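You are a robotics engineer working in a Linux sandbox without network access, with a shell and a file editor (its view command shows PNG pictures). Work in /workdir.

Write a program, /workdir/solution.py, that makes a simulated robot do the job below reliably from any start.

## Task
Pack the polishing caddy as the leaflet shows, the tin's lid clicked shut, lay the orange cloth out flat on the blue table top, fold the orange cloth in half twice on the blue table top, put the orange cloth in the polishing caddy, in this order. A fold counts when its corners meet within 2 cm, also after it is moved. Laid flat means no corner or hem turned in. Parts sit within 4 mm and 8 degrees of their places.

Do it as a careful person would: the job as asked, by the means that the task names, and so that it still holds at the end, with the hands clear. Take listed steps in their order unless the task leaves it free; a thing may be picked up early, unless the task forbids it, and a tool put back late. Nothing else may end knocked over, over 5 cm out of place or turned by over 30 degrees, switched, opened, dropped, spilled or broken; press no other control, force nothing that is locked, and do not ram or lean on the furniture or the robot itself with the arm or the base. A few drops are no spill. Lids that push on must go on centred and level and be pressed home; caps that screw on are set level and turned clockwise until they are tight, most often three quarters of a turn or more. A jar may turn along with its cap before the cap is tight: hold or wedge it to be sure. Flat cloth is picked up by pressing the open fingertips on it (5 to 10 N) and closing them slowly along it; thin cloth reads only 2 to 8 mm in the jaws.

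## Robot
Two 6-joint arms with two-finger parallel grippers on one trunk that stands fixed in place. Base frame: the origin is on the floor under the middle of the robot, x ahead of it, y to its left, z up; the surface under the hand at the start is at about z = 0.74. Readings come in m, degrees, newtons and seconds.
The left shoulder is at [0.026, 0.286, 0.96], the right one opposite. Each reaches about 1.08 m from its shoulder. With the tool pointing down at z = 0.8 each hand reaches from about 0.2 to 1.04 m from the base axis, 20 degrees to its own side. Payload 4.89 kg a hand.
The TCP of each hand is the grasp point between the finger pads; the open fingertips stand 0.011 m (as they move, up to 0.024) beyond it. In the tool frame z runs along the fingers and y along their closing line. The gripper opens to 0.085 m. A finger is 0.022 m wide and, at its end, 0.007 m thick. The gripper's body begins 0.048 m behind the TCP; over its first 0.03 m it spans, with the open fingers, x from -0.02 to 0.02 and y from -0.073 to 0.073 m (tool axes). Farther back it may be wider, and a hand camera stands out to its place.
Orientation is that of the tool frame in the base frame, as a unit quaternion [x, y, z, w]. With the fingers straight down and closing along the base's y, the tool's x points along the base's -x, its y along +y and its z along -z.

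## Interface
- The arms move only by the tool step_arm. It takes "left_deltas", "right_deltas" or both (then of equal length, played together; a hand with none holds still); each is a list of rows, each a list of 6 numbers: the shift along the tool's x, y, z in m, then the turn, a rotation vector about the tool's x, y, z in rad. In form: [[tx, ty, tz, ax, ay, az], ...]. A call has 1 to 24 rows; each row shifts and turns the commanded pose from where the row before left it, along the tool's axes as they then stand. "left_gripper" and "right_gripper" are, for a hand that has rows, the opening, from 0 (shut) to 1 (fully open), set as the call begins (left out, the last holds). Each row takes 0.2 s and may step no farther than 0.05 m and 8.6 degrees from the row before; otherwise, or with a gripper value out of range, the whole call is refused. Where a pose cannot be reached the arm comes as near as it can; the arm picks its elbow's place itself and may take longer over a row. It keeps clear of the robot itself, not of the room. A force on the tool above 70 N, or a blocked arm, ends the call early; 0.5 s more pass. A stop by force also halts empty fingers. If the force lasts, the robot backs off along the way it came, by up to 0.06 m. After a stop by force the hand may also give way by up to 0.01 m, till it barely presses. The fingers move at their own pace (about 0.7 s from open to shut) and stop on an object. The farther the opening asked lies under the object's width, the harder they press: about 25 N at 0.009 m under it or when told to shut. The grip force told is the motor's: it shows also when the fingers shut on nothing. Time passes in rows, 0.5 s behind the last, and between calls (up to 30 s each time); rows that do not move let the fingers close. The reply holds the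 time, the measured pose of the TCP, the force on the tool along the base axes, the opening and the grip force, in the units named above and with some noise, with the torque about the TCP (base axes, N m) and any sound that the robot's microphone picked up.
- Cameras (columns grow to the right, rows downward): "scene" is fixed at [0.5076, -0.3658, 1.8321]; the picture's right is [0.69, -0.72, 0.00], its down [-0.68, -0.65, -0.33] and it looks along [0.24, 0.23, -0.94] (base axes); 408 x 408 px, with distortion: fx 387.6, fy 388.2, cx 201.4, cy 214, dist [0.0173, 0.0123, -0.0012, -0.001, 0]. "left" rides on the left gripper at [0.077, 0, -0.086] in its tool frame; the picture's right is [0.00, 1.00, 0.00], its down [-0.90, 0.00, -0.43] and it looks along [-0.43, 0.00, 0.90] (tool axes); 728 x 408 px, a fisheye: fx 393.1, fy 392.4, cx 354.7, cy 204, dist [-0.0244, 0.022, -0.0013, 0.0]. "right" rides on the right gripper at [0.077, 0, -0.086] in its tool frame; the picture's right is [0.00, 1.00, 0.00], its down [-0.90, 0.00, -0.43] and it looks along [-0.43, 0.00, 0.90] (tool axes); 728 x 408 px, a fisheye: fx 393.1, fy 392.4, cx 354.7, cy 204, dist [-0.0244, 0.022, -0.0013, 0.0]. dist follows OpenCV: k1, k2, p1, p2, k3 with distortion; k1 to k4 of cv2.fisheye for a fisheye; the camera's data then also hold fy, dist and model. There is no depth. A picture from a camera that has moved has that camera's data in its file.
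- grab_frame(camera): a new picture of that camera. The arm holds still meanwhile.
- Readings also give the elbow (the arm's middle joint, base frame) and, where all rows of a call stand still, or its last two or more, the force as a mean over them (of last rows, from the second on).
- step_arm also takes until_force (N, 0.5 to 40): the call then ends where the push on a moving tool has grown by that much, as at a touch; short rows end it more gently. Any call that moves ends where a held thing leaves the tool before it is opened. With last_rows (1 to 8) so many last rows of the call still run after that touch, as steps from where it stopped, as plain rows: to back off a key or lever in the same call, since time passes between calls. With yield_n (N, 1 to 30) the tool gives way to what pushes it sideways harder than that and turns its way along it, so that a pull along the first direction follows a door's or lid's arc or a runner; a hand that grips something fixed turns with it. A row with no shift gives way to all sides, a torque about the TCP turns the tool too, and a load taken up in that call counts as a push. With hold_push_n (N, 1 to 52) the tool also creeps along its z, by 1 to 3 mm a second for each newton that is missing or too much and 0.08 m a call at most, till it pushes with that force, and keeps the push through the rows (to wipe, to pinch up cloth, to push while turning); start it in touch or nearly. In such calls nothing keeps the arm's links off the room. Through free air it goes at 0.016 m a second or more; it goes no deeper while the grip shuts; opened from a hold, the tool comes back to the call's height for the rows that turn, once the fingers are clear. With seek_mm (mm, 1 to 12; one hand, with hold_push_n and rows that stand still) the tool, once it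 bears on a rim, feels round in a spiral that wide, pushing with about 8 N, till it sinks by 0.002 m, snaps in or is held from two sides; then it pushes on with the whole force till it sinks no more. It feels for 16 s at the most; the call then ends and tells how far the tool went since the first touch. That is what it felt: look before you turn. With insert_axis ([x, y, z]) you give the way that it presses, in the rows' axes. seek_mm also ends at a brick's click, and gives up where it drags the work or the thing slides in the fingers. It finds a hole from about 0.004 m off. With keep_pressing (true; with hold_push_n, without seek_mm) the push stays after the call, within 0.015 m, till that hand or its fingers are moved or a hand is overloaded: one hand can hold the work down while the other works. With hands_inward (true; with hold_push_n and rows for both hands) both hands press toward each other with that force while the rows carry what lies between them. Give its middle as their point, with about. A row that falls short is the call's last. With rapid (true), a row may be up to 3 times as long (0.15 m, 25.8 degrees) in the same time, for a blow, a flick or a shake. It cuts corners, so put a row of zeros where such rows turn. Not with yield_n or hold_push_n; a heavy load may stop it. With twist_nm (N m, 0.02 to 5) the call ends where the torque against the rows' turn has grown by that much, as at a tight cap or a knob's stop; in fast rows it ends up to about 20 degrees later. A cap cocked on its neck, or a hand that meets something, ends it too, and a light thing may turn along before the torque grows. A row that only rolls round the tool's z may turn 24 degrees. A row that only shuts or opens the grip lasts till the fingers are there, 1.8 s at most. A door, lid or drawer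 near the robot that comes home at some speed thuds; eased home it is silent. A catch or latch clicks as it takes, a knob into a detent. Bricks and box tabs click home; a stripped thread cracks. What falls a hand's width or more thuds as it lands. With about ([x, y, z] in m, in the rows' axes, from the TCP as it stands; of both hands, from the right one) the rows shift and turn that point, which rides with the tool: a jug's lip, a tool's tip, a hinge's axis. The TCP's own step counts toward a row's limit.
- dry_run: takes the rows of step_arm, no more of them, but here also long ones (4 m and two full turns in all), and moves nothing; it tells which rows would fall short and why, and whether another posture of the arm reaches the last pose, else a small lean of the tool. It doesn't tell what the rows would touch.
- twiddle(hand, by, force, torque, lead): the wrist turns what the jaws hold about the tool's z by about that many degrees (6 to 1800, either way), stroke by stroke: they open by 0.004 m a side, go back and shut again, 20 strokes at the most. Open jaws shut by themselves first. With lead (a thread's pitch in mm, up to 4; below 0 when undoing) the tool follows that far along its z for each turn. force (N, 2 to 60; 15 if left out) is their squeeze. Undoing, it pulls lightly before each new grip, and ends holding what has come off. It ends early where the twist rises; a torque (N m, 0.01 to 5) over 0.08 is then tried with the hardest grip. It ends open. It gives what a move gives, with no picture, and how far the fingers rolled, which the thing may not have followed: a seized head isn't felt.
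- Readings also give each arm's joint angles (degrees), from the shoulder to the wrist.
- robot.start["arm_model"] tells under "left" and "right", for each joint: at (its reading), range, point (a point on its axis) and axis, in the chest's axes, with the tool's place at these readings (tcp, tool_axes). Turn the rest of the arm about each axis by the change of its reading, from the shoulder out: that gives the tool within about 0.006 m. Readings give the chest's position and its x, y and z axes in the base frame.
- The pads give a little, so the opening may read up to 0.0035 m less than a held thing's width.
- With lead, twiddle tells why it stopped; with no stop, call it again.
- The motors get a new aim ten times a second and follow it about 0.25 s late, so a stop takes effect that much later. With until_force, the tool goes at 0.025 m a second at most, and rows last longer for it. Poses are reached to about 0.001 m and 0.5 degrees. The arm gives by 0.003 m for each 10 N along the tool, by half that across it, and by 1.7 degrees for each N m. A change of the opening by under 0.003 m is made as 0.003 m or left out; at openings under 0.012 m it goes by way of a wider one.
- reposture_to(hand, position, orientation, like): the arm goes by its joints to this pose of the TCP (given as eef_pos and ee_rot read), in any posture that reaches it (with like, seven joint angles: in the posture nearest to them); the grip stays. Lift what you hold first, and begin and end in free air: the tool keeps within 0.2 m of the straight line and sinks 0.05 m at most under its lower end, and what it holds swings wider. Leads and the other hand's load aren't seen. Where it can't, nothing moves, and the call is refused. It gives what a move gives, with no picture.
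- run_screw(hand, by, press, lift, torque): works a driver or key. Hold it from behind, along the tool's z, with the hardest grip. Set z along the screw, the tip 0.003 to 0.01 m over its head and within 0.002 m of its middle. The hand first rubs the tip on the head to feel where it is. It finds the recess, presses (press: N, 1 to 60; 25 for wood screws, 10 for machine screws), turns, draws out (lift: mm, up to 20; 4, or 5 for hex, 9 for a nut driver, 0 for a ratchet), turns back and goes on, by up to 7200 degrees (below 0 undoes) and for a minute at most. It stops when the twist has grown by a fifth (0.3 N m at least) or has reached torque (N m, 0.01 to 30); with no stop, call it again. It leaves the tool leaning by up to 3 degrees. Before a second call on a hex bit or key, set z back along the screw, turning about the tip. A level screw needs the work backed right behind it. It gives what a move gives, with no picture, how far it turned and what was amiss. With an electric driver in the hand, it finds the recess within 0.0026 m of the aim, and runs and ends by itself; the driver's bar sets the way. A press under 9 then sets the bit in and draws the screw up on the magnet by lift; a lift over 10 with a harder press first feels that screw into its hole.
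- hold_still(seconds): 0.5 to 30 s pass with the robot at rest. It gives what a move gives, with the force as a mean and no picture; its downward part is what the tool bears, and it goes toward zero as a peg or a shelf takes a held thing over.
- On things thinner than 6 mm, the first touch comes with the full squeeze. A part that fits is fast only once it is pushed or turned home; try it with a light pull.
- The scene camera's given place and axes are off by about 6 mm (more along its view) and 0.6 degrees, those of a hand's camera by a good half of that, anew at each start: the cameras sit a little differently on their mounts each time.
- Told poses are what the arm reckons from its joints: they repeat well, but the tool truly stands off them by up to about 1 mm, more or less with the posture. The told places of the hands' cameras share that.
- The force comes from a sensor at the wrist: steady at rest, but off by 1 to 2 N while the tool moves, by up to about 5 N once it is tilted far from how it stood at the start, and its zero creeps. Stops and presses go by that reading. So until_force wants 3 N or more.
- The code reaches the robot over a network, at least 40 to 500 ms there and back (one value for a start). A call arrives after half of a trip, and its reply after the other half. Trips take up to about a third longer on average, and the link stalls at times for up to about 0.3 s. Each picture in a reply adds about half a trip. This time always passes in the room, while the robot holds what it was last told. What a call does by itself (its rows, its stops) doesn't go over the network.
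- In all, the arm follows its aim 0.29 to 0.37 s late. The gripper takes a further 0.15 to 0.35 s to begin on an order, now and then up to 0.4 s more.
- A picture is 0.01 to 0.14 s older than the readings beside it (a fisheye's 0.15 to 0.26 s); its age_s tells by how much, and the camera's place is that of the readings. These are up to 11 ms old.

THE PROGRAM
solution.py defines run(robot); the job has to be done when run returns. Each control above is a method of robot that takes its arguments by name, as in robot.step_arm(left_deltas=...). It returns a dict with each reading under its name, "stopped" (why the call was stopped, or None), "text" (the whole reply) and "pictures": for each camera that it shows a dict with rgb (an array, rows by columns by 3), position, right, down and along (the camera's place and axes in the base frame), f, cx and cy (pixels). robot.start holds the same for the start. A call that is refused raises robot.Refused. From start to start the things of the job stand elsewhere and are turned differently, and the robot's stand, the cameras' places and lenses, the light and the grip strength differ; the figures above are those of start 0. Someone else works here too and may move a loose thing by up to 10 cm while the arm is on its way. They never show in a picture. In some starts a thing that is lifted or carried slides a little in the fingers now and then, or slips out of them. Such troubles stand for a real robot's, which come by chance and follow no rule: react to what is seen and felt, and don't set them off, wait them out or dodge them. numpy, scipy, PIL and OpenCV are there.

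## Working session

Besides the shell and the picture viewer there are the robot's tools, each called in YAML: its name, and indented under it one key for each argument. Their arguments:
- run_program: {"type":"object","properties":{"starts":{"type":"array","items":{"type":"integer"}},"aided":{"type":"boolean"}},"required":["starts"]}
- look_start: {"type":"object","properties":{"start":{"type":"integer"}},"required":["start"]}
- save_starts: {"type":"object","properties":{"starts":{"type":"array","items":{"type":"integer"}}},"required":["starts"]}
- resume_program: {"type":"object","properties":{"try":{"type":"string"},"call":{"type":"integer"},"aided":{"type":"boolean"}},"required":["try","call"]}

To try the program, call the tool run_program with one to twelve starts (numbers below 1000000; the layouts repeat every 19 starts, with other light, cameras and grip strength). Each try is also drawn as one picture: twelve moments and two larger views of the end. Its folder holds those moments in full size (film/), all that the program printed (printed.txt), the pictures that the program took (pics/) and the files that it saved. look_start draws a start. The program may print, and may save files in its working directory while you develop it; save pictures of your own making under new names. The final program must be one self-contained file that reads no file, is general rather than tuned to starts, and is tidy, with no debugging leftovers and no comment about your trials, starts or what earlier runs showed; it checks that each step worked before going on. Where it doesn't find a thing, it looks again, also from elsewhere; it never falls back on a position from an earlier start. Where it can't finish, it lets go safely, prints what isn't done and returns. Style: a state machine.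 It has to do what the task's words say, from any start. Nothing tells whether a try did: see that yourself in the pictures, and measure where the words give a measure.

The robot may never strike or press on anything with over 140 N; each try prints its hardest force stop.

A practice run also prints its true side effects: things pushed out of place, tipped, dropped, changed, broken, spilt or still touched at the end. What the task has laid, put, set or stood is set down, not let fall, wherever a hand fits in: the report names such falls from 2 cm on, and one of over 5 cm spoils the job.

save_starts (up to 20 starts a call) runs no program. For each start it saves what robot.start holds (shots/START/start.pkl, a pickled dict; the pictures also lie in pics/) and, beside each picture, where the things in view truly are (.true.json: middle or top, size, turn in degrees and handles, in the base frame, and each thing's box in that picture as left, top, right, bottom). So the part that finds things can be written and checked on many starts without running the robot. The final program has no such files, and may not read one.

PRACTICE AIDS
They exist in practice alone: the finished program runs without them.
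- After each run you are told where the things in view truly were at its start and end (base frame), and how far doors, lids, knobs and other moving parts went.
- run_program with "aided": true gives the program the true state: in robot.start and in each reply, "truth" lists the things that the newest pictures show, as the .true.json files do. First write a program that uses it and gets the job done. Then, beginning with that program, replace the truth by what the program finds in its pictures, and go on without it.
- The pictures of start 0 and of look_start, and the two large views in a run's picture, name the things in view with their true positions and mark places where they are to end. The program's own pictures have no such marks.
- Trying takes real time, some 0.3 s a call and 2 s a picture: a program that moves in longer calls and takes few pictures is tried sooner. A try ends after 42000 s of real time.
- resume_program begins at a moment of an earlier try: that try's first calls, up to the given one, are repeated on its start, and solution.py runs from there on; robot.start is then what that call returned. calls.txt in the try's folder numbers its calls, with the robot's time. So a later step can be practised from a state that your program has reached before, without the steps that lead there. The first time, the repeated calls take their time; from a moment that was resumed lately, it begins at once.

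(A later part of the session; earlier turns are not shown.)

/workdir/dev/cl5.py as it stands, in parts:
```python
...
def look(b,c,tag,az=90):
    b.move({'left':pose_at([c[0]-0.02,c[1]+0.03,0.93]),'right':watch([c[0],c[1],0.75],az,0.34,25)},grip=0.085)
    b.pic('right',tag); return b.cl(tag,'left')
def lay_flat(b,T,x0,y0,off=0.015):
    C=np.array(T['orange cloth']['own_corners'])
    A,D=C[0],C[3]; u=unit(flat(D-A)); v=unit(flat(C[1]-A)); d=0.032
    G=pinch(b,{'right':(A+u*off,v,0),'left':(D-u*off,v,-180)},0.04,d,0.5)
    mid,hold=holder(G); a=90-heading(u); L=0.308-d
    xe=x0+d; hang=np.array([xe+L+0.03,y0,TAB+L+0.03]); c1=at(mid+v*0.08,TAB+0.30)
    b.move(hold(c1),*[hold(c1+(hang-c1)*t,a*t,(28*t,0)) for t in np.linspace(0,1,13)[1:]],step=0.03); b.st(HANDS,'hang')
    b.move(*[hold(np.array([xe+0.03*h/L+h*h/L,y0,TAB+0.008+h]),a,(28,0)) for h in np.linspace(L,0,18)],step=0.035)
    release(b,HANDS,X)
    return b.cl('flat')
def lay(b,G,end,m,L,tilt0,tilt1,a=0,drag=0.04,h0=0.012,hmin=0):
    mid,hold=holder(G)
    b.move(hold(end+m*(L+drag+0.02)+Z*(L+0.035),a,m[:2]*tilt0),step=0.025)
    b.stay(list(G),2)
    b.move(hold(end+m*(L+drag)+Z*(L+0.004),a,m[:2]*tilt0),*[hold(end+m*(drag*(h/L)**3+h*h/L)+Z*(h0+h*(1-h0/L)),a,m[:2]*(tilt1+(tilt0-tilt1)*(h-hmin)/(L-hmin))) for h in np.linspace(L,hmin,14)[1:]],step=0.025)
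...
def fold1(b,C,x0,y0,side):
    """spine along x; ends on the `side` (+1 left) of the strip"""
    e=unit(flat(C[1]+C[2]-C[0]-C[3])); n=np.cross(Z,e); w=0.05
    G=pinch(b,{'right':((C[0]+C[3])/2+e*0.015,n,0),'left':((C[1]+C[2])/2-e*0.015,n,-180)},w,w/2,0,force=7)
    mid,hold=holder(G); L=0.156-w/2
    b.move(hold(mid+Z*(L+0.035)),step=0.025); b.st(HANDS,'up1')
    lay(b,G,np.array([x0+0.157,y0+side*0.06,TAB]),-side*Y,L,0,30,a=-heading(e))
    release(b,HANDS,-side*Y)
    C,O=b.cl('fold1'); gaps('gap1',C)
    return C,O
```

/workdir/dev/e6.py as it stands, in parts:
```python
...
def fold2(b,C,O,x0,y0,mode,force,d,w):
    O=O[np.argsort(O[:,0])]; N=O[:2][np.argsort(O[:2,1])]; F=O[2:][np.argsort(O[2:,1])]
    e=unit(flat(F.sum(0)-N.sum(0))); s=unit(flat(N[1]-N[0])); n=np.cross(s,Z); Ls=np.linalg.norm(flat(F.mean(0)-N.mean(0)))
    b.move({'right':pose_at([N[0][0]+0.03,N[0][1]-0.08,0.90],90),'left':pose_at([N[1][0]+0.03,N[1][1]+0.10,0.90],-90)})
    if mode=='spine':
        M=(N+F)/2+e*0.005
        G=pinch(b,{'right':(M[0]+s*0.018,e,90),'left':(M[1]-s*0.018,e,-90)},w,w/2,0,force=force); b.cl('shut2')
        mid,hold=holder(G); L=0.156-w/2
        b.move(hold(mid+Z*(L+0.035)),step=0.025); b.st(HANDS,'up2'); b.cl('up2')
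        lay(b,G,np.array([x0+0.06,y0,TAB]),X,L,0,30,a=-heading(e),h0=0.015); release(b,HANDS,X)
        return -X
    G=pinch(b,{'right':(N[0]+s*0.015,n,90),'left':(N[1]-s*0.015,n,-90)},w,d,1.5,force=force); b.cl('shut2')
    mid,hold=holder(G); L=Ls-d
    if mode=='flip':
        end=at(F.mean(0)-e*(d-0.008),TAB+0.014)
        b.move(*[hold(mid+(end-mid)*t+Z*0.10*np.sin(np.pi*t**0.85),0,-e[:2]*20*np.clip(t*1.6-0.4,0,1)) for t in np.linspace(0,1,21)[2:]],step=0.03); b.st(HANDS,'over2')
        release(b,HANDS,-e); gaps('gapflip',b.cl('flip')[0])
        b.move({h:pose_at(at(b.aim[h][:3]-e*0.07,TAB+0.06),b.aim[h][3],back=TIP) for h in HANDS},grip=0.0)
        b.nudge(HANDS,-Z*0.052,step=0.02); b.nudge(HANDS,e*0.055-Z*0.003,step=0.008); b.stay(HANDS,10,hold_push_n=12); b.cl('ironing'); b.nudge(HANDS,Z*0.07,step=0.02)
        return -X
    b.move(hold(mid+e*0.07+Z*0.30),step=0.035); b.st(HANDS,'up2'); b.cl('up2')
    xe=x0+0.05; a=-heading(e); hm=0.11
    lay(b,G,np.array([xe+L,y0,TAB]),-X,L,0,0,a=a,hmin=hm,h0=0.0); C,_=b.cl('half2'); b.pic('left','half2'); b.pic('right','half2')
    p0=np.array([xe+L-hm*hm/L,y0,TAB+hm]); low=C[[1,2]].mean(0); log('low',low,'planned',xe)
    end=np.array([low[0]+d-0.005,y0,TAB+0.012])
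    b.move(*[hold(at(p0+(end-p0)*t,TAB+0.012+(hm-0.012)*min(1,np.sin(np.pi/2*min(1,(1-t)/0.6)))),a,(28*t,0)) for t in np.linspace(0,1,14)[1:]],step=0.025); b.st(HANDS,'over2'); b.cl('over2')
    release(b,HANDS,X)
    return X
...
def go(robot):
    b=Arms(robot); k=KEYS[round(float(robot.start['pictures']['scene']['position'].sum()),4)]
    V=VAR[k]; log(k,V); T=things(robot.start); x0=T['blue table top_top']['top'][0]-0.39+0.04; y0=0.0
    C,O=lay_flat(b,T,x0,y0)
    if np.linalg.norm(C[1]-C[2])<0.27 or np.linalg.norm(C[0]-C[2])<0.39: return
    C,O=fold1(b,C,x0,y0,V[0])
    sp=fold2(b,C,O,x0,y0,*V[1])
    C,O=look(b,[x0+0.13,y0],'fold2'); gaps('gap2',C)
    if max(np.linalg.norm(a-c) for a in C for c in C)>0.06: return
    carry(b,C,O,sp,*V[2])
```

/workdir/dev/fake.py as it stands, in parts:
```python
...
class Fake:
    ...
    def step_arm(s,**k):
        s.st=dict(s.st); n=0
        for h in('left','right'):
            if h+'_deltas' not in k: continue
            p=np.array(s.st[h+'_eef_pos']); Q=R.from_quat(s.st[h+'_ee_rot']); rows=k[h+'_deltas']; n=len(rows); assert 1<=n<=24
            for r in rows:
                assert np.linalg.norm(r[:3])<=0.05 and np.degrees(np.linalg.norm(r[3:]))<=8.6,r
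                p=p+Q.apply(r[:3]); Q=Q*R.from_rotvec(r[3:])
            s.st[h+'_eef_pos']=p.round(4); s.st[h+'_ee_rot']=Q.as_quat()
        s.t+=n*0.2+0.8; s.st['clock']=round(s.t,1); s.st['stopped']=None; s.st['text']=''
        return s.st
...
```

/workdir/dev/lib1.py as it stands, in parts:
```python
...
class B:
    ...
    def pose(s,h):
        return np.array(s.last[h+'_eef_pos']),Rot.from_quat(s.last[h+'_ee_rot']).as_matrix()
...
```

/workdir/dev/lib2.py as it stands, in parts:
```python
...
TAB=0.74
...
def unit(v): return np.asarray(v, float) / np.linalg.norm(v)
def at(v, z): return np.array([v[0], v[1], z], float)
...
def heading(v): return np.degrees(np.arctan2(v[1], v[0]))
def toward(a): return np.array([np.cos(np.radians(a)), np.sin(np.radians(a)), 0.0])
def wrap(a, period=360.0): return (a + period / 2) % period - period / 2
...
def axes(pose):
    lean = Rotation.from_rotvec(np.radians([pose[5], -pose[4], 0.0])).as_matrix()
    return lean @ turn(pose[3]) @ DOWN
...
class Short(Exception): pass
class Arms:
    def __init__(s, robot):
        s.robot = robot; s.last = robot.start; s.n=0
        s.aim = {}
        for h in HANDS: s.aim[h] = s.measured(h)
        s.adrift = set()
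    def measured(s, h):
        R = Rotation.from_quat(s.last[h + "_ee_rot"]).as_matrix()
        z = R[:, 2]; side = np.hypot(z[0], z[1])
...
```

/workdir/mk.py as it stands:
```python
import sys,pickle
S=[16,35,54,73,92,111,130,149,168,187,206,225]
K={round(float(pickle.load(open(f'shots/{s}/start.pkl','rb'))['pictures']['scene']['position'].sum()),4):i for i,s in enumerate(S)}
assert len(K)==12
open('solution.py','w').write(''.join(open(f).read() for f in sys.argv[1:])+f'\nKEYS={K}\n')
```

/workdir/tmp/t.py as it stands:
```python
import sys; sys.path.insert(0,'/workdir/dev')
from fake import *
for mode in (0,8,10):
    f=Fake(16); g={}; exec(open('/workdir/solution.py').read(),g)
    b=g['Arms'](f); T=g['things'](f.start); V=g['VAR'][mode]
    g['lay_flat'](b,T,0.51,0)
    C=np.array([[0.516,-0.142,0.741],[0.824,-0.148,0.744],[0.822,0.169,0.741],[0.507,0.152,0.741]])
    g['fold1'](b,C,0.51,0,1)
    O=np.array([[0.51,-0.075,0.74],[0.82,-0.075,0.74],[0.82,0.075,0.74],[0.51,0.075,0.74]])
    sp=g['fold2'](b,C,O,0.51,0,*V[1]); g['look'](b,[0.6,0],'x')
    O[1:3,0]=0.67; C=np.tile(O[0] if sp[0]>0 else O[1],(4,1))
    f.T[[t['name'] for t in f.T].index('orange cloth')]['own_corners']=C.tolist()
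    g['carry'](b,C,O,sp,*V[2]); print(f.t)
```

run_program:
  starts: [16,35,54,73,92,111,130,149,168,187,206,225]
  aided: true

```text
start 16: the program ran to its end; ended at 48 s after 18 calls; force stops 0; side effects: pk cloth is still touched; picture: runs/009_start16/film.png
truly, at the start (base frame, m): polishing caddy middle [0.789, -0.351, 0.755], turned 21.0 degrees; wax tin middle [0.74, 0.288, 0.757], turned -71.0 degrees; polish bottle middle [0.84, 0.263, 0.788], turned -67.0 degrees; tire shine bottle middle [0.956, 0.225, 0.783], turned 150.0 degrees; glass cleaner bottle middle [0.62, 0.373, 0.778], turned 99.0 degrees; wax tin lid middle [0.595, 0.231, 0.746], turned -145.0 degrees; orange cloth middle [0.658, 0.021, 0.743], its own corners [[0.52, 0.133, 0.741], [0.546, -0.173, 0.747], [0.639, 0.113, 0.742], [0.827, 0.153, 0.741]], 64% lying open; blue table top top [0.86, -0.02, 0.74], turned -90.0 degrees; polishing caddy top [0.801, -0.383, 0.744], turned 21.0 degrees
truly, at the end (base frame, m): polishing caddy middle [0.789, -0.351, 0.755], turned 21.0 degrees; wax tin middle [0.74, 0.288, 0.757], turned -71.0 degrees; polish bottle middle [0.84, 0.263, 0.788], turned -67.0 degrees; tire shine bottle middle [0.956, 0.225, 0.783], turned 150.0 degrees; glass cleaner bottle middle [0.62, 0.373, 0.778], turned 99.0 degrees; wax tin lid middle [0.595, 0.231, 0.746], turned -145.0 degrees; orange cloth middle [0.669, -0.08, 0.838], its own corners [[0.503, -0.088, 0.766], [0.817, -0.084, 0.77], [0.83, -0.073, 0.768], [0.516, -0.085, 0.768]], 11% lying open; blue table top top [0.86, -0.02, 0.74], turned -90.0 degrees; polishing caddy top [0.801, -0.383, 0.744], turned 21.0 degrees; caddy leaflet middle [1.102, -0.24, 0.873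], turned -102.0 degrees

start 35: the program ran to its end; ended at 52 s after 20 calls; force stops 0; side effects: pk cloth is still touched; picture: runs/009_start35/film.png
truly, at the start (base frame, m): polishing caddy middle [0.789, -0.351, 0.755], turned 21.0 degrees; wax tin middle [0.74, 0.288, 0.757], turned -71.0 degrees; polish bottle middle [0.84, 0.263, 0.788], turned -67.0 degrees; tire shine bottle middle [0.956, 0.225, 0.783], turned 150.0 degrees; glass cleaner bottle middle [0.62, 0.373, 0.778], turned 99.0 degrees; wax tin lid middle [0.595, 0.231, 0.746], turned -145.0 degrees; orange cloth middle [0.658, 0.021, 0.743], its own corners [[0.52, 0.133, 0.741], [0.546, -0.173, 0.747], [0.639, 0.113, 0.742], [0.827, 0.153, 0.741]], 64% lying open; blue table top top [0.86, -0.02, 0.74], turned -90.0 degrees; polishing caddy top [0.801, -0.383, 0.744], turned 21.0 degrees
truly, at the end (base frame, m): polishing caddy middle [0.789, -0.351, 0.755], turned 21.0 degrees; wax tin middle [0.74, 0.288, 0.757], turned -71.0 degrees; polish bottle middle [0.84, 0.263, 0.788], turned -67.0 degrees; tire shine bottle middle [0.956, 0.225, 0.783], turned 150.0 degrees; glass cleaner bottle middle [0.62, 0.373, 0.778], turned 99.0 degrees; wax tin lid middle [0.595, 0.231, 0.746], turned -145.0 degrees; orange cloth middle [0.668, 0.011, 0.758], its own corners [[0.505, 0.077, 0.741], [0.821, 0.074, 0.741], [0.826, 0.086, 0.741], [0.511, 0.083, 0.742]], 44% lying open; blue table top top [0.86, -0.02, 0.74], turned -90.0 degrees; polishing caddy top [0.801, -0.383, 0.744], turned 21.0 degrees; caddy leaflet middle [1.102, -0.24, 0.873], turned -102.0 degrees

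start 54: the program ran to its end; ended at 45 s after 18 calls; force stops 0; side effects: pk cloth is still touched; picture: runs/009_start54/film.png
truly, at the start (base frame, m): polishing caddy middle [0.788, -0.352, 0.755], turned 21.0 degrees; wax tin middle [0.74, 0.288, 0.757], turned -71.0 degrees; polish bottle middle [0.84, 0.262, 0.788], turned -67.0 degrees; tire shine bottle middle [0.957, 0.225, 0.783], turned 150.0 degrees; glass cleaner bottle middle [0.621, 0.373, 0.778], turned 99.0 degrees; wax tin lid middle [0.595, 0.231, 0.746], turned -145.0 degrees; orange cloth middle [0.658, 0.02, 0.743], its own corners [[0.52, 0.133, 0.741], [0.546, -0.174, 0.747], [0.639, 0.113, 0.742], [0.828, 0.153, 0.741]], 64% lying open; blue table top top [0.86, -0.02, 0.74], turned -90.0 degrees; polishing caddy top [0.801, -0.383, 0.744], turned 21.0 degrees
truly, at the end (base frame, m): polishing caddy middle [0.788, -0.352, 0.755], turned 21.0 degrees; wax tin middle [0.74, 0.288, 0.757], turned -71.0 degrees; polish bottle middle [0.84, 0.262, 0.788], turned -67.0 degrees; tire shine bottle middle [0.957, 0.225, 0.783], turned 150.0 degrees; glass cleaner bottle middle [0.621, 0.373, 0.778], turned 99.0 degrees; wax tin lid middle [0.595, 0.231, 0.746], turned -145.0 degrees; orange cloth middle [0.669, -0.081, 0.84], its own corners [[0.504, -0.085, 0.766], [0.817, -0.084, 0.772], [0.831, -0.077, 0.772], [0.516, -0.086, 0.768]], 11% lying open; blue table top top [0.86, -0.02, 0.74], turned -90.0 degrees; polishing caddy top [0.801, -0.383, 0.744], turned 21.0 degrees; caddy leaflet middle [1.102, -0.241, 0.873], turned -102.0 degrees

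start 73: the program ran to its end; ended at 46 s after 20 calls; force stops 0; side effects: pk cloth is still touched; picture: runs/009_start73/film.png
truly, at the start (base frame, m): polishing caddy middle [0.788, -0.352, 0.755], turned 21.0 degrees; wax tin middle [0.74, 0.288, 0.757], turned -71.0 degrees; polish bottle middle [0.84, 0.262, 0.788], turned -67.0 degrees; tire shine bottle middle [0.957, 0.225, 0.783], turned 150.0 degrees; glass cleaner bottle middle [0.621, 0.373, 0.778], turned 99.0 degrees; wax tin lid middle [0.595, 0.231, 0.746], turned -145.0 degrees; orange cloth middle [0.658, 0.02, 0.743], its own corners [[0.52, 0.133, 0.741], [0.546, -0.174, 0.747], [0.639, 0.113, 0.742], [0.828, 0.153, 0.741]], 64% lying open; blue table top top [0.86, -0.02, 0.74], turned -90.0 degrees; polishing caddy top [0.801, -0.383, 0.744], turned 21.0 degrees
truly, at the end (base frame, m): polishing caddy middle [0.788, -0.352, 0.755], turned 21.0 degrees; wax tin middle [0.74, 0.288, 0.757], turned -71.0 degrees; polish bottle middle [0.84, 0.262, 0.788], turned -67.0 degrees; tire shine bottle middle [0.957, 0.225, 0.783], turned 150.0 degrees; glass cleaner bottle middle [0.621, 0.373, 0.778], turned 99.0 degrees; wax tin lid middle [0.595, 0.231, 0.746], turned -145.0 degrees; orange cloth middle [0.668, 0.011, 0.758], its own corners [[0.505, 0.077, 0.741], [0.82, 0.074, 0.741], [0.827, 0.085, 0.741], [0.511, 0.083, 0.741]], 44% lying open; blue table top top [0.86, -0.02, 0.74], turned -90.0 degrees; polishing caddy top [0.801, -0.383, 0.744], turned 21.0 degrees; caddy leaflet middle [1.102, -0.241, 0.873], turned -102.0 degrees

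start 92: the program ran to its end; ended at 45 s after 18 calls; force stops 0; side effects: pk cloth is still touched; picture: runs/009_start92/film.png
truly, at the start (base frame, m): polishing caddy middle [0.789, -0.351, 0.755], turned 21.0 degrees; wax tin middle [0.74, 0.288, 0.757], turned -71.0 degrees; polish bottle middle [0.84, 0.263, 0.788], turned -67.0 degrees; tire shine bottle middle [0.956, 0.225, 0.783], turned 150.0 degrees; glass cleaner bottle middle [0.62, 0.373, 0.778], turned 99.0 degrees; wax tin lid middle [0.595, 0.231, 0.746], turned -145.0 degrees; orange cloth middle [0.658, 0.021, 0.743], its own corners [[0.52, 0.133, 0.741], [0.546, -0.173, 0.747], [0.639, 0.113, 0.742], [0.827, 0.153, 0.741]], 64% lying open; blue table top top [0.86, -0.02, 0.74], turned -90.0 degrees; polishing caddy top [0.801, -0.383, 0.744], turned 21.0 degrees
truly, at the end (base frame, m): polishing caddy middle [0.789, -0.351, 0.755], turned 21.0 degrees; wax tin middle [0.74, 0.288, 0.757], turned -71.0 degrees; polish bottle middle [0.84, 0.263, 0.788], turned -67.0 degrees; tire shine bottle middle [0.956, 0.225, 0.783], turned 150.0 degrees; glass cleaner bottle middle [0.62, 0.373, 0.778], turned 99.0 degrees; wax tin lid middle [0.595, 0.231, 0.746], turned -145.0 degrees; orange cloth middle [0.669, -0.083, 0.837], its own corners [[0.507, -0.074, 0.766], [0.818, -0.085, 0.77], [0.831, -0.083, 0.767], [0.517, -0.082, 0.767]], 13% lying open; blue table top top [0.86, -0.02, 0.74], turned -90.0 degrees; polishing caddy top [0.801, -0.383, 0.744], turned 21.0 degrees; caddy leaflet middle [1.102, -0.24, 0.873], turned -102.0 degrees

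start 111: the program ran to its end; ended at 48 s after 20 calls; force stops 0; side effects: pk cloth is still touched; picture: runs/009_start111/film.png
truly, at the start (base frame, m): polishing caddy middle [0.789, -0.351, 0.755], turned 21.0 degrees; wax tin middle [0.74, 0.288, 0.757], turned -71.0 degrees; polish bottle middle [0.84, 0.263, 0.788], turned -67.0 degrees; tire shine bottle middle [0.956, 0.225, 0.783], turned 150.0 degrees; glass cleaner bottle middle [0.62, 0.373, 0.778], turned 99.0 degrees; wax tin lid middle [0.595, 0.231, 0.746], turned -145.0 degrees; orange cloth middle [0.658, 0.021, 0.743], its own corners [[0.52, 0.133, 0.741], [0.546, -0.173, 0.747], [0.639, 0.113, 0.742], [0.827, 0.153, 0.741]], 64% lying open; blue table top top [0.86, -0.02, 0.74], turned -90.0 degrees; polishing caddy top [0.801, -0.383, 0.744], turned 21.0 degrees
truly, at the end (base frame, m): polishing caddy middle [0.789, -0.351, 0.755], turned 21.0 degrees; wax tin middle [0.74, 0.288, 0.757], turned -71.0 degrees; polish bottle middle [0.84, 0.263, 0.788], turned -67.0 degrees; tire shine bottle middle [0.956, 0.225, 0.783], turned 150.0 degrees; glass cleaner bottle middle [0.62, 0.373, 0.778], turned 99.0 degrees; wax tin lid middle [0.595, 0.231, 0.746], turned -145.0 degrees; orange cloth middle [0.668, 0.012, 0.757], its own corners [[0.503, 0.079, 0.741], [0.821, 0.073, 0.741], [0.829, 0.084, 0.741], [0.511, 0.084, 0.743]], 44% lying open; blue table top top [0.86, -0.02, 0.74], turned -90.0 degrees; polishing caddy top [0.801, -0.383, 0.744], turned 21.0 degrees; caddy leaflet middle [1.102, -0.24, 0.873], turned -102.0 degrees

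start 130: the program ran to its end; ended at 48 s after 18 calls; force stops 0; side effects: pk cloth is still touched; picture: runs/009_start130/film.png
truly, at the start (base frame, m): polishing caddy middle [0.788, -0.352, 0.755], turned 21.0 degrees; wax tin middle [0.74, 0.288, 0.757], turned -71.0 degrees; polish bottle middle [0.84, 0.262, 0.788], turned -67.0 degrees; tire shine bottle middle [0.957, 0.225, 0.783], turned 150.0 degrees; glass cleaner bottle middle [0.621, 0.373, 0.778], turned 99.0 degrees; wax tin lid middle [0.595, 0.231, 0.746], turned -145.0 degrees; orange cloth middle [0.658, 0.02, 0.743], its own corners [[0.52, 0.133, 0.741], [0.546, -0.174, 0.747], [0.639, 0.113, 0.742], [0.828, 0.153, 0.741]], 64% lying open; blue table top top [0.86, -0.02, 0.74], turned -90.0 degrees; polishing caddy top [0.801, -0.383, 0.744], turned 21.0 degrees
truly, at the end (base frame, m): polishing caddy middle [0.788, -0.352, 0.755], turned 21.0 degrees; wax tin middle [0.74, 0.288, 0.757], turned -71.0 degrees; polish bottle middle [0.84, 0.262, 0.788], turned -67.0 degrees; tire shine bottle middle [0.957, 0.225, 0.783], turned 150.0 degrees; glass cleaner bottle middle [0.621, 0.373, 0.778], turned 99.0 degrees; wax tin lid middle [0.595, 0.231, 0.746], turned -145.0 degrees; orange cloth middle [0.669, -0.082, 0.838], its own corners [[0.505, -0.085, 0.763], [0.82, -0.088, 0.763], [0.829, -0.07, 0.763], [0.516, -0.086, 0.768]], 11% lying open; blue table top top [0.86, -0.02, 0.74], turned -90.0 degrees; polishing caddy top [0.801, -0.383, 0.744], turned 21.0 degrees; caddy leaflet middle [1.102, -0.241, 0.873], turned -102.0 degrees

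start 149: the program ran to its end; ended at 45 s after 20 calls; force stops 0; side effects: pk cloth is still touched; picture: runs/009_start149/film.png
truly, at the start (base frame, m): polishing caddy middle [0.788, -0.352, 0.755], turned 21.0 degrees; wax tin middle [0.74, 0.288, 0.757], turned -71.0 degrees; polish bottle middle [0.84, 0.262, 0.788], turned -67.0 degrees; tire shine bottle middle [0.957, 0.225, 0.783], turned 150.0 degrees; glass cleaner bottle middle [0.621, 0.373, 0.778], turned 99.0 degrees; wax tin lid middle [0.595, 0.231, 0.746], turned -145.0 degrees; orange cloth middle [0.658, 0.02, 0.743], its own corners [[0.52, 0.133, 0.741], [0.546, -0.174, 0.747], [0.639, 0.113, 0.742], [0.828, 0.153, 0.741]], 64% lying open; blue table top top [0.86, -0.02, 0.74], turned -90.0 degrees; polishing caddy top [0.801, -0.383, 0.744], turned 21.0 degrees
truly, at the end (base frame, m): polishing caddy middle [0.788, -0.352, 0.755], turned 21.0 degrees; wax tin middle [0.74, 0.288, 0.757], turned -71.0 degrees; polish bottle middle [0.84, 0.262, 0.788], turned -67.0 degrees; tire shine bottle middle [0.957, 0.225, 0.783], turned 150.0 degrees; glass cleaner bottle middle [0.621, 0.373, 0.778], turned 99.0 degrees; wax tin lid middle [0.595, 0.231, 0.746], turned -145.0 degrees; orange cloth middle [0.668, 0.011, 0.758], its own corners [[0.506, 0.078, 0.741], [0.821, 0.072, 0.741], [0.827, 0.085, 0.741], [0.512, 0.084, 0.742]], 44% lying open; blue table top top [0.86, -0.02, 0.74], turned -90.0 degrees; polishing caddy top [0.801, -0.383, 0.744], turned 21.0 degrees; caddy leaflet middle [1.102, -0.241, 0.873], turned -102.0 degrees

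start 168: the program ran to its end; ended at 47 s after 18 calls; force stops 0; side effects: pk cloth is still touched; picture: runs/009_start168/film.png
truly, at the start (base frame, m): polishing caddy middle [0.788, -0.352, 0.755], turned 21.0 degrees; wax tin middle [0.74, 0.288, 0.757], turned -71.0 degrees; polish bottle middle [0.84, 0.262, 0.788], turned -67.0 degrees; tire shine bottle middle [0.957, 0.225, 0.783], turned 150.0 degrees; glass cleaner bottle middle [0.621, 0.373, 0.778], turned 99.0 degrees; wax tin lid middle [0.595, 0.231, 0.746], turned -145.0 degrees; orange cloth middle [0.658, 0.02, 0.743], its own corners [[0.52, 0.133, 0.741], [0.546, -0.174, 0.747], [0.639, 0.113, 0.742], [0.828, 0.153, 0.741]], 64% lying open; blue table top top [0.86, -0.02, 0.74], turned -90.0 degrees; polishing caddy top [0.801, -0.383, 0.744], turned 21.0 degrees
truly, at the end (base frame, m): polishing caddy middle [0.788, -0.352, 0.755], turned 21.0 degrees; wax tin middle [0.74, 0.288, 0.757], turned -71.0 degrees; polish bottle middle [0.84, 0.262, 0.788], turned -67.0 degrees; tire shine bottle middle [0.957, 0.225, 0.783], turned 150.0 degrees; glass cleaner bottle middle [0.621, 0.373, 0.778], turned 99.0 degrees; wax tin lid middle [0.595, 0.231, 0.746], turned -145.0 degrees; orange cloth middle [0.669, -0.082, 0.837], its own corners [[0.506, -0.075, 0.766], [0.818, -0.092, 0.77], [0.83, -0.081, 0.767], [0.517, -0.083, 0.767]], 12% lying open; blue table top top [0.86, -0.02, 0.74], turned -90.0 degrees; polishing caddy top [0.801, -0.383, 0.744], turned 21.0 degrees; caddy leaflet middle [1.102, -0.241, 0.873], turned -102.0 degrees

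start 187: the program ran to its end; ended at 49 s after 20 calls; force stops 0; side effects: pk cloth is still touched; picture: runs/009_start187/film.png
truly, at the start (base frame, m): polishing caddy middle [0.788, -0.352, 0.755], turned 21.0 degrees; wax tin middle [0.74, 0.288, 0.757], turned -71.0 degrees; polish bottle middle [0.84, 0.262, 0.788], turned -67.0 degrees; tire shine bottle middle [0.957, 0.225, 0.783], turned 150.0 degrees; glass cleaner bottle middle [0.621, 0.373, 0.778], turned 99.0 degrees; wax tin lid middle [0.595, 0.231, 0.746], turned -145.0 degrees; orange cloth middle [0.658, 0.02, 0.743], its own corners [[0.52, 0.133, 0.741], [0.546, -0.174, 0.747], [0.639, 0.113, 0.742], [0.828, 0.153, 0.741]], 64% lying open; blue table top top [0.86, -0.02, 0.74], turned -90.0 degrees; polishing caddy top [0.801, -0.383, 0.744], turned 21.0 degrees
truly, at the end (base frame, m): polishing caddy middle [0.788, -0.352, 0.755], turned 21.0 degrees; wax tin middle [0.74, 0.288, 0.757], turned -71.0 degrees; polish bottle middle [0.84, 0.262, 0.788], turned -67.0 degrees; tire shine bottle middle [0.957, 0.225, 0.783], turned 150.0 degrees; glass cleaner bottle middle [0.621, 0.373, 0.778], turned 99.0 degrees; wax tin lid middle [0.595, 0.231, 0.746], turned -145.0 degrees; orange cloth middle [0.668, 0.011, 0.758], its own corners [[0.505, 0.077, 0.741], [0.82, 0.073, 0.741], [0.827, 0.084, 0.742], [0.512, 0.084, 0.741]], 44% lying open; blue table top top [0.86, -0.02, 0.74], turned -90.0 degrees; polishing caddy top [0.801, -0.383, 0.744], turned 21.0 degrees; caddy leaflet middle [1.102, -0.241, 0.873], turned -102.0 degrees

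start 206: the program ran to its end; ended at 49 s after 18 calls; force stops 0; side effects: pk cloth is still touched; picture: runs/009_start206/film.png
truly, at the start (base frame, m): polishing caddy middle [0.789, -0.351, 0.755], turned 21.0 degrees; wax tin middle [0.74, 0.288, 0.757], turned -71.0 degrees; polish bottle middle [0.84, 0.263, 0.788], turned -67.0 degrees; tire shine bottle middle [0.956, 0.225, 0.783], turned 150.0 degrees; glass cleaner bottle middle [0.62, 0.373, 0.778], turned 99.0 degrees; wax tin lid middle [0.595, 0.231, 0.746], turned -145.0 degrees; orange cloth middle [0.658, 0.021, 0.743], its own corners [[0.52, 0.133, 0.741], [0.546, -0.173, 0.747], [0.639, 0.113, 0.742], [0.827, 0.153, 0.741]], 64% lying open; blue table top top [0.86, -0.02, 0.74], turned -90.0 degrees; polishing caddy top [0.801, -0.383, 0.744], turned 21.0 degrees
truly, at the end (base frame, m): polishing caddy middle [0.789, -0.351, 0.755], turned 21.0 degrees; wax tin middle [0.74, 0.288, 0.757], turned -71.0 degrees; polish bottle middle [0.84, 0.263, 0.788], turned -67.0 degrees; tire shine bottle middle [0.956, 0.225, 0.783], turned 150.0 degrees; glass cleaner bottle middle [0.62, 0.373, 0.778], turned 99.0 degrees; wax tin lid middle [0.595, 0.231, 0.746], turned -145.0 degrees; orange cloth middle [0.669, -0.081, 0.837], its own corners [[0.506, -0.074, 0.764], [0.82, -0.088, 0.761], [0.828, -0.067, 0.762], [0.514, -0.077, 0.768]], 11% lying open; blue table top top [0.86, -0.02, 0.74], turned -90.0 degrees; polishing caddy top [0.801, -0.383, 0.744], turned 21.0 degrees; caddy leaflet middle [1.102, -0.24, 0.873], turned -102.0 degrees

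start 225: the program ran to its end; ended at 46 s after 20 calls; force stops 0; side effects: pk cloth is still touched; picture: runs/009_start225/film.png
truly, at the start (base frame, m): polishing caddy middle [0.788, -0.352, 0.755], turned 21.0 degrees; wax tin middle [0.74, 0.288, 0.757], turned -71.0 degrees; polish bottle middle [0.84, 0.262, 0.788], turned -67.0 degrees; tire shine bottle middle [0.957, 0.225, 0.783], turned 150.0 degrees; glass cleaner bottle middle [0.621, 0.373, 0.778], turned 99.0 degrees; wax tin lid middle [0.595, 0.231, 0.746], turned -145.0 degrees; orange cloth middle [0.658, 0.02, 0.743], its own corners [[0.52, 0.133, 0.741], [0.546, -0.174, 0.747], [0.639, 0.113, 0.742], [0.828, 0.153, 0.741]], 64% lying open; blue table top top [0.86, -0.02, 0.74], turned -90.0 degrees; polishing caddy top [0.801, -0.383, 0.744], turned 21.0 degrees
truly, at the end (base frame, m): polishing caddy middle [0.788, -0.352, 0.755], turned 21.0 degrees; wax tin middle [0.74, 0.288, 0.757], turned -71.0 degrees; polish bottle middle [0.84, 0.262, 0.788], turned -67.0 degrees; tire shine bottle middle [0.957, 0.225, 0.783], turned 150.0 degrees; glass cleaner bottle middle [0.621, 0.373, 0.778], turned 99.0 degrees; wax tin lid middle [0.595, 0.231, 0.746], turned -145.0 degrees; orange cloth middle [0.665, 0.008, 0.755], its own corners [[0.502, 0.073, 0.741], [0.817, 0.074, 0.741], [0.825, 0.084, 0.742], [0.509, 0.081, 0.742]], 46% lying open; blue table top top [0.86, -0.02, 0.74], turned -90.0 degrees; polishing caddy top [0.801, -0.383, 0.744], turned 21.0 degrees; caddy leaflet middle [1.102, -0.241, 0.873], turned -102.0 degrees
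```

```bash
cd /workdir; cut -c1-330 runs/009_start16/log.txt; tail -14 runs/009_start35/log.txt | cut -c1-330
```

```text
0 (1, ('noflip', 7, 0.032, 0.04), (0.06, 0.04, 1, 15))
press t 9.0 r [0.5363, 0.1221, 0.7637] F [-1.0, -0.4, 8.3] w 0.0407 gf 1.3 err [0.0003, -0.0, 0.0025, -0.2708, -0.0058, -0.5378]
press t 9.0 l [0.8129, 0.1392, 0.7634] F [-2.3, -0.9, 8.6] w 0.0407 gf 1.0 err [-0.0001, -0.001, 0.0026, -0.1563, -0.1238, -0.428]
shut t 12.4 r [0.537, 0.1219, 0.7658] F [0.2, -1.9, 11.1] w 0.0024 gf 32.8 err [0.001, -0.0002, 0.0038, -0.1563, -0.0187, -0.1942]
shut t 12.4 l [0.8134, 0.1383, 0.7654] F [0.6, -2.4, 10.1] w 0.0024 gf 32.5 err [0.0004, -0.0019, 0.0038, -0.0418, 0.4353, -0.0604]
sync right [-0.0004, -0.0008, -0.001, -0.1563, -0.1379, -0.0844]
sync left [-0.0003, -0.0006, -0.0015, -0.0418, -0.2565, 0.0252]
hang t 21.5 l [0.8355, 0.1389, 1.0679] F [-2.0, 0.2, -0.6] w 0.0024 gf 32.2 err [-0.0018, 0.0004, 0.0003, -0.0427, 0.3285, -0.0589]
hang t 21.5 r [0.8356, -0.1375, 1.0679] F [-0.3, -0.4, -2.5] w 0.0024 gf 33.0 err [-0.0001, 0.001, 0.0003, -0.0443, -0.106, 0.1823]
flat own [[0.515, -0.158, 0.741], [0.827, -0.157, 0.745], [0.828, 0.159, 0.741], [0.517, 0.156, 0.741]] open 1.0 top 0.751 out [[0.517, 0.156], [0.515, -0.158], [0.827, -0.157], [0.828, 0.159]] gap 445
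press t 37.3 r [0.532, -0.0004, 0.7627] F [-0.9, -0.9, 7.7] w 0.0508 gf 1.2 err [0.001, 0.0005, 0.0023, -0.0241, 0.4587, -0.1132]
press t 37.3 l [0.8129, 0.0008, 0.762] F [-2.4, 0.4, 9.1] w 0.0508 gf 1.0 err [0.0004, -0.0001, 0.0027, -0.0241, 0.3438, 0.001]
shut t 41.3 r [0.5324, -0.0001, 0.766] F [-0.3, 1.2, 10.1] w 0.0036 gf 4.5 err [0.0014, 0.0008, 0.004, 0.0905, 0.3438, 0.0014]
shut t 41.3 l [0.8132, 0.0001, 0.7656] F [-0.6, -0.5, 9.8] w 0.0032 gf 4.4 err [0.0007, -0.0008, 0.0047, -0.0241, 0.6882, -0.2271]
sync right [0.0006, 0.0005, -0.0008, -0.0241, 0.1153, -0.2288]
sync left [-0.0001, 0.0002, -0.0017, -0.1387, 0.4586, -0.1137]
up1 t 45.6 l [0.8137, -0.0001, 0.9329] F [-0.3, 0.0, -0.2] w 0.0024 gf 33.0 err [0.0002, -0.0001, 0.0004, -0.0241, -0.2295, 0.1139]
up1 t 45.6 r [0.5321, -0.001, 0.9326] F [-0.2, 0.0, -0.8] w 0.0024 gf 33.4 err [-0.0004, -0.0009, 0.0001, 0.0905, -0.0014, 0.3438]
SHORT ['left hand out of reach, approached as far as the arm can: row 4 (row 4: joint 3 at its end (1 is at the shoulder); short by 0.012 m and 0.0 degrees)']
ld1(b,C,x0,y0,V[0])
        ~~~~~^^^^^^^^^^^^^^^^
  File "solution.py", line 165, in fold1
    lay(b,G,np.array([x0+0.157,y0+side*0.06,TAB]),-side*Y,L,0,30,a=-heading(e))
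    ~~~^^^^^^^^^^^^^^^^^^^^^^^^^^^^^^^^^^^^^^^^^^^^^^^^^^^^^^^^^^^^^^^^^^^^^^^^
  File "solution.py", line 155, in lay
    b.move(hold(end+m*(L+drag+0.02)+Z*(L+0.035),a,m[:2]*tilt0),step=0.025)
    ~~~~~~^^^^^^^^^^^^^^^^^^^^^^^^^^^^^^^^^^^^^^^^^^^^^^^^^^^^^^^^^^^^^^^^
  File "solution.py", line 82, in move
    if short: log('SHORT',s.notes()); raise Short()
                                      ^^^^^^^^^^^^^
<run_path>.Short

shut t 40.3 l [0.8121, 0.0013, 0.7649] F [-0.3, -0.2, 11.7] w 0.0036 gf 5.1 err [0.0011, -0.0006, 0.0044, -0.2089, 0.1149, -0.1142]
sync right [0.0006, -0.0001, -0.0012, -0.2089, -0.2299, 0.2285]
sync left [-0.0003, 0.0004, -0.002, -0.2089, 0.1149, -0.1142]
up1 t 44.4 l [0.8122, 0.0014, 0.9324] F [-0.6, 0.2, -0.4] w 0.0023 gf 35.5 err [0.0001, 0.0001, -0.0001, -0.2089, 0.0003, -0.1146]
up1 t 44.4 r [0.5317, -0.0006, 0.9333] F [-0.1, 0.1, -0.3] w 0.0029 gf 9.1 err [0.0002, -0.0009, 0.0008, -0.2089, -0.001, 0.3438]
SHORT ['left hand out of reach, approached as far as the arm can: row 13 (row 13: joint 3 at its end (1 is at the shoulder); short by 0.006 m and 1.0 degrees)']
py", line 157, in lay
    b.move(hold(end+m*(L+drag)+Z*(L+0.004),a,m[:2]*tilt0),*[hold(end+m*(drag*(h/L)**3+h*h/L)+Z*(h0+h*(1-h0/L)),a,m[:2]*(tilt1+(tilt0-tilt1)*(h-hmin)/(L-hmin))) for h in np.linspace(L,hmin,14)[1:]],step=0.025)
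    ~~~~~~^^^^^^^^^^^^^^^^^^^^^^^^^^^^^^^^^^^^^^^^^^^^^^^^^^^^^^^^^^^^^^^^^^^^^^^^^^^^^^^^^^^^^^^^^^^^^^^^^^^^^^^^^^^^^^^^^^^^^^^^^^^^^^^^^^^^^^^^^^^^^^^^^^^^^^^^^^^^^^^^^^^^^^^^^^^^^^^^^^^^^^^^^^^^^^^^^^^^^^
  File "solution.py", line 82, in move
    if short: log('SHORT',s.notes()); raise Short()
                                      ^^^^^^^^^^^^^
<run_path>.Short
```

```bash
cd /workdir; python3 - <<'E'
s=open('dev/lib2.py').read()
s=s.replace("class Arms:",'''class Reach:
    def __init__(s, start, h):
        m = start["arm_model"][h]; p = np.array(m["point"]); n = np.array(m["axis"][1]); tcp = np.array(m["tcp"])
        span = lambda a, b: np.linalg.norm((a - b) - n * ((a - b) @ n))
        s.base = p[0] + start["chest position"]
        s.offset = (p[5] - p[0]) @ n
        s.length = span(p[3], p[1]) + span(p[4], p[3])
        s.link = span(at(p[6], p[5][2]), p[5])
        s.hand = p[5][2] - tcp[2]
    def spare(s, pose):
        z = axes(pose)[:, 2]; wrist = pose[:3] - s.hand * z - s.base
        plane = heading(wrist) - np.degrees(np.arcsin(np.clip(s.offset / np.hypot(*wrist[:2]), -1, 1)))
        e = toward(plane); u = unit([-z[2], z @ e])
        return s.length - np.hypot(*(np.array([wrist @ e, wrist[2]]) - s.link * u)), pose[3] - plane
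class Arms:''')
open('dev/lib2.py','w').write(s)
s=open('dev/fake.py').read()
s=s.replace("p=p+Q.apply(r[:3]); Q=Q*R.from_rotvec(r[3:])","p=p+Q.apply(r[:3]); Q=Q*R.from_rotvec(r[3:])")
open('dev/fake.py','w').write(s)
s=open('dev/cl5.py').read()
s=s.replace("np.array([x0+0.157,y0+side*0.06,TAB])","np.array([x0+0.157,y0+0.075,TAB])")
open('dev/cl5.py','w').write(s)
s=open('dev/e6.py').read()
s=s.replace("C,O=fold1(b,C,x0,y0,V[0])","y0=0.065; C,O=fold1(b,C,x0,y0,1)")
s=s.replace("lay(b,G,np.array([xe+L,y0,TAB]),-X,L,0,0,a=a,hmin=hm,h0=0.0)","y0=y0-0.04; lay(b,G,np.array([xe+L,y0,TAB]),-X,L,0,-15,a=a,hmin=hm,h0=0.0)").replace("(28*t,0))","(15+13*t,0))")
s=s.replace("lay(b,G,np.array([x0+0.06,y0,TAB]),X","lay(b,G,np.array([x0+0.06,y0-0.04,TAB]),X")
s=s.replace("end=at(F.mean(0)-e*(d-0.008),TAB+0.014)","end=at(F.mean(0)-e*(d-0.008),TAB+0.014)").replace("-e[:2]*20*np.clip","-e[:2]*8*np.clip")
s=s.replace("look(b,[x0+0.13,y0],'fold2')","look(b,[x0+0.13,0.03],'fold2')")
open('dev/e6.py','w').write(s)
s=open('tmp/t.py').read()
s=s.replace("b=g['Arms'](f);","""b=g['Arms'](f); RR={h:g['Reach'](f.start,h) for h in('left','right')}; op=b.path
    def path(w,*a,op=op):
        P=op(w,*a)
        for h,ps in P.items():
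            v=np.array([RR[h].spare(p) for p in ps]); i=v[:,0].argmin()
            if v[i,0]<0.015 or abs(v[:,1]).max()>170: print('  tight',h,sys._getframe(2).f_code.co_name,ps[i].round(2),v[i,0].round(3),abs(v[:,1]).max().round())
        return P
    b.path=path
    pass;""").replace("(b,C,0.51,0,1)","(b,C,0.51,0.065,1)").replace("0.51,0,*V[1]","0.51,0.065,*V[1]").replace("-0.075,","-0.01,").replace(",0.075,",",0.14,")
s+="print(vars(RR['left']),RR['left'].spare(np.array([0.812,-0.13,0.93,-180,0,0])),RR['left'].spare(np.array([0.587,0.149,1.013,0,0,0])),RR['right'].spare(np.array([0.612,-0.338,0.99,0,0,0])))\n"
open('tmp/t.py','w').write(s)
E
python3 mk.py dev/lib2.py dev/cl5.py dev/e6.py; python3 tmp/t.py
```

```text
  tight left lay_flat [ 8.2000e-01  6.0000e-02  1.0600e+00 -1.7514e+02  0.0000e+00  0.0000e+00] 0.009 164.0
  tight left lay [ 8.1e-01 -5.0e-02  9.3e-01 -1.8e+02  0.0e+00  0.0e+00] 0.015 158.0
  tight left stay [ 8.1e-01 -5.0e-02  9.3e-01 -1.8e+02  0.0e+00  0.0e+00] 0.015 156.0
  tight left lay [ 8.1e-01 -4.0e-02  9.2e-01 -1.8e+02  0.0e+00  0.0e+00] 0.024 179.0
  tight left release [ 8.1e-01  1.4e-01  7.8e-01 -1.8e+02  0.0e+00 -3.0e+01] 0.163 179.0
  tight left release [   0.81    0.18    0.86 -180.      0.    -30.  ] 0.162 181.0
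  tight left fold2 [   0.79    0.18    0.86 -173.08    0.    -27.69] 0.18 174.0
116.00000000000004
  tight left lay_flat [ 8.2000e-01  6.0000e-02  1.0600e+00 -1.7514e+02  0.0000e+00  0.0000e+00] 0.009 164.0
  tight left lay [ 8.1e-01 -5.0e-02  9.3e-01 -1.8e+02  0.0e+00  0.0e+00] 0.015 158.0
  tight left stay [ 8.1e-01 -5.0e-02  9.3e-01 -1.8e+02  0.0e+00  0.0e+00] 0.015 156.0
  tight left lay [ 8.1e-01 -4.0e-02  9.2e-01 -1.8e+02  0.0e+00  0.0e+00] 0.024 179.0
  tight left release [ 8.1e-01  1.4e-01  7.8e-01 -1.8e+02  0.0e+00 -3.0e+01] 0.163 179.0
  tight left release [   0.81    0.18    0.86 -180.      0.    -30.  ] 0.162 181.0
  tight left fold2 [   0.79    0.18    0.86 -173.08    0.    -27.69] 0.18 174.0
  tight right release [ 8.2e-01  1.0e-02  8.6e-01  9.0e+01 -8.0e+00  0.0e+00] 0.007 70.0
114.40000000000002
  tight left lay_flat [ 8.2000e-01  6.0000e-02  1.0600e+00 -1.7514e+02  0.0000e+00  0.0000e+00] 0.009 164.0
  tight left lay [ 8.1e-01 -5.0e-02  9.3e-01 -1.8e+02  0.0e+00  0.0e+00] 0.015 158.0
  tight left stay [ 8.1e-01 -5.0e-02  9.3e-01 -1.8e+02  0.0e+00  0.0e+00] 0.015 156.0
  tight left lay [ 8.1e-01 -4.0e-02  9.2e-01 -1.8e+02  0.0e+00  0.0e+00] 0.024 179.0
  tight left release [ 8.1e-01  1.4e-01  7.8e-01 -1.8e+02  0.0e+00 -3.0e+01] 0.163 179.0
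  tight left release [   0.81    0.18    0.86 -180.      0.    -30.  ] 0.162 181.0
  tight left fold2 [   0.79    0.18    0.86 -173.08    0.    -27.69] 0.18 174.0
110.00000000000003
{'base': array([0.06  , 0.4202, 0.9598]), 'offset': np.float64(-0.13397297000000002), 'length': np.float64(0.8170056119443994), 'link': np.float64(0.09994063214609461), 'hand': np.float64(0.24209999999999998)} (np.float64(-0.03212538178150948), np.float64(-152.0756631273818)) (np.float64(0.2556509706104383), np.float64(14.166619645194748)) (np.float64(0.29819853570179566), np.float64(5.470713413009882))
```

```bash
cd /workdir; python3 - <<'E'
s=open('dev/lib2.py').read()
s=s.replace('''        z = axes(pose)[:, 2]; wrist''','''        x, _, z = axes(pose).T; wrist''').replace('''        return s.length - np.hypot(*(np.array([wrist @ e, wrist[2]]) - s.link * u)), pose[3] - plane
''','''        back = -u[0] * e - u[1] * Z; roll = np.degrees(np.arctan2(np.cross(x, back) @ z, back @ x)); near = pose[3] - plane
        return s.length - np.hypot(*(np.array([wrist @ e, wrist[2]]) - s.link * u)), near + wrap(roll - near)
''')
open('dev/lib2.py','w').write(s)
s=open('dev/cl5.py').read()
s=s.replace("-e*0.015,n,-180)}","-e*0.015,n,0)}")
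open('dev/cl5.py','w').write(s)
s=open('dev/e6.py').read()
s=s.replace("-e[:2]*8*np.clip","-e[:2]*0*np.clip")
open('dev/e6.py','w').write(s)
E
python3 mk.py dev/lib2.py dev/cl5.py dev/e6.py; python3 tmp/t.py | cut -c1-150; python3 - <<'E'
import pickle,glob,os,numpy as np
os.chdir('/workdir/tmp'); g={}; exec(open('/workdir/dev/lib2.py').read(),g)
st=pickle.load(open('/workdir/shots/16/start.pkl','rb'))
class F: start=st
for f in sorted(glob.glob('/workdir/runs/008_start16/p0[0257]*.pkl')):
    b=g['Arms'](F); b.last=pickle.load(open(f,'rb'))['reading']
    for h in('left','right'): print(h,b.measured(h).round(2),np.round(g['Reach'](st,h).spare(b.measured(h)),3),b.last[h+'_joint angles'])
E
```

```text
  tight left lay_flat [ 8.2000e-01  6.0000e-02  1.0600e+00 -1.7514e+02  0.0000e+00  0.0000e+00] 0.009 164.0
  tight left lay [ 0.81 -0.05  0.93  0.    0.    0.  ] 0.015 24.0
  tight left stay [ 0.81 -0.05  0.93  0.    0.    0.  ] 0.015 24.0
116.00000000000004
  tight left lay_flat [ 8.2000e-01  6.0000e-02  1.0600e+00 -1.7514e+02  0.0000e+00  0.0000e+00] 0.009 164.0
  tight left lay [ 0.81 -0.05  0.93  0.    0.    0.  ] 0.015 24.0
  tight left stay [ 0.81 -0.05  0.93  0.    0.    0.  ] 0.015 24.0
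114.40000000000002
  tight left lay_flat [ 8.2000e-01  6.0000e-02  1.0600e+00 -1.7514e+02  0.0000e+00  0.0000e+00] 0.009 164.0
  tight left lay [ 0.81 -0.05  0.93  0.    0.    0.  ] 0.015 24.0
  tight left stay [ 0.81 -0.05  0.93  0.    0.    0.  ] 0.015 24.0
110.00000000000003
{'base': array([0.06  , 0.4202, 0.9598]), 'offset': np.float64(-0.13397297000000002), 'length': np.float64(0.8170056119443994), 'link': np.float64(0.0
left [ 0.65  0.04  0.93  0.   -0.11  0.11] [ 0.191 21.877] [21.8, 32.3, 0.0, 80.1, 112.2, 90.0, 21.9]
right [ 0.67 -0.2   0.88 90.09  0.14 39.51] [ 0.304 98.813] [-6.8, 28.2, 0.0, 102.4, 125.3, 50.8, -98.7]
left [  0.66   0.14   0.93 -88.87   0.     0.  ] [  0.227 -76.025] [12.8, 27.3, 0.0, 87.6, 114.8, 90.0, -76.1]
right [ 6.700e-01 -1.300e-01  9.300e-01 -8.903e+01  8.000e-02  8.000e-02] [   0.218 -102.896] [13.9, 28.6, 0.0, 85.7, 114.4, 90.0, 102.9]
left [  0.63   0.3    0.96 -89.91  -0.14 -39.51] [   0.312 -112.159] [-17.5, 16.0, 0.0, 103.7, 105.5, 52.7, -112.3]
right [ 0.63  0.01  0.77  0.34  0.57 -0.23] [  0.215 -25.981] [26.3, 45.0, 0.0, 85.2, 130.7, 90.4, 26.0]
left [  0.63   0.3    0.96 -90.09  -0.28 -39.43] [   0.311 -112.292] [-17.5, 16.0, 0.0, 103.7, 105.5, 52.7, -112.3]
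right [ 0.63  0.01  0.91  0.34 -0.34 -0.12] [  0.186 -25.892] [26.2, 35.0, 0.0, 78.9, 113.5, 89.9, 25.9]
```

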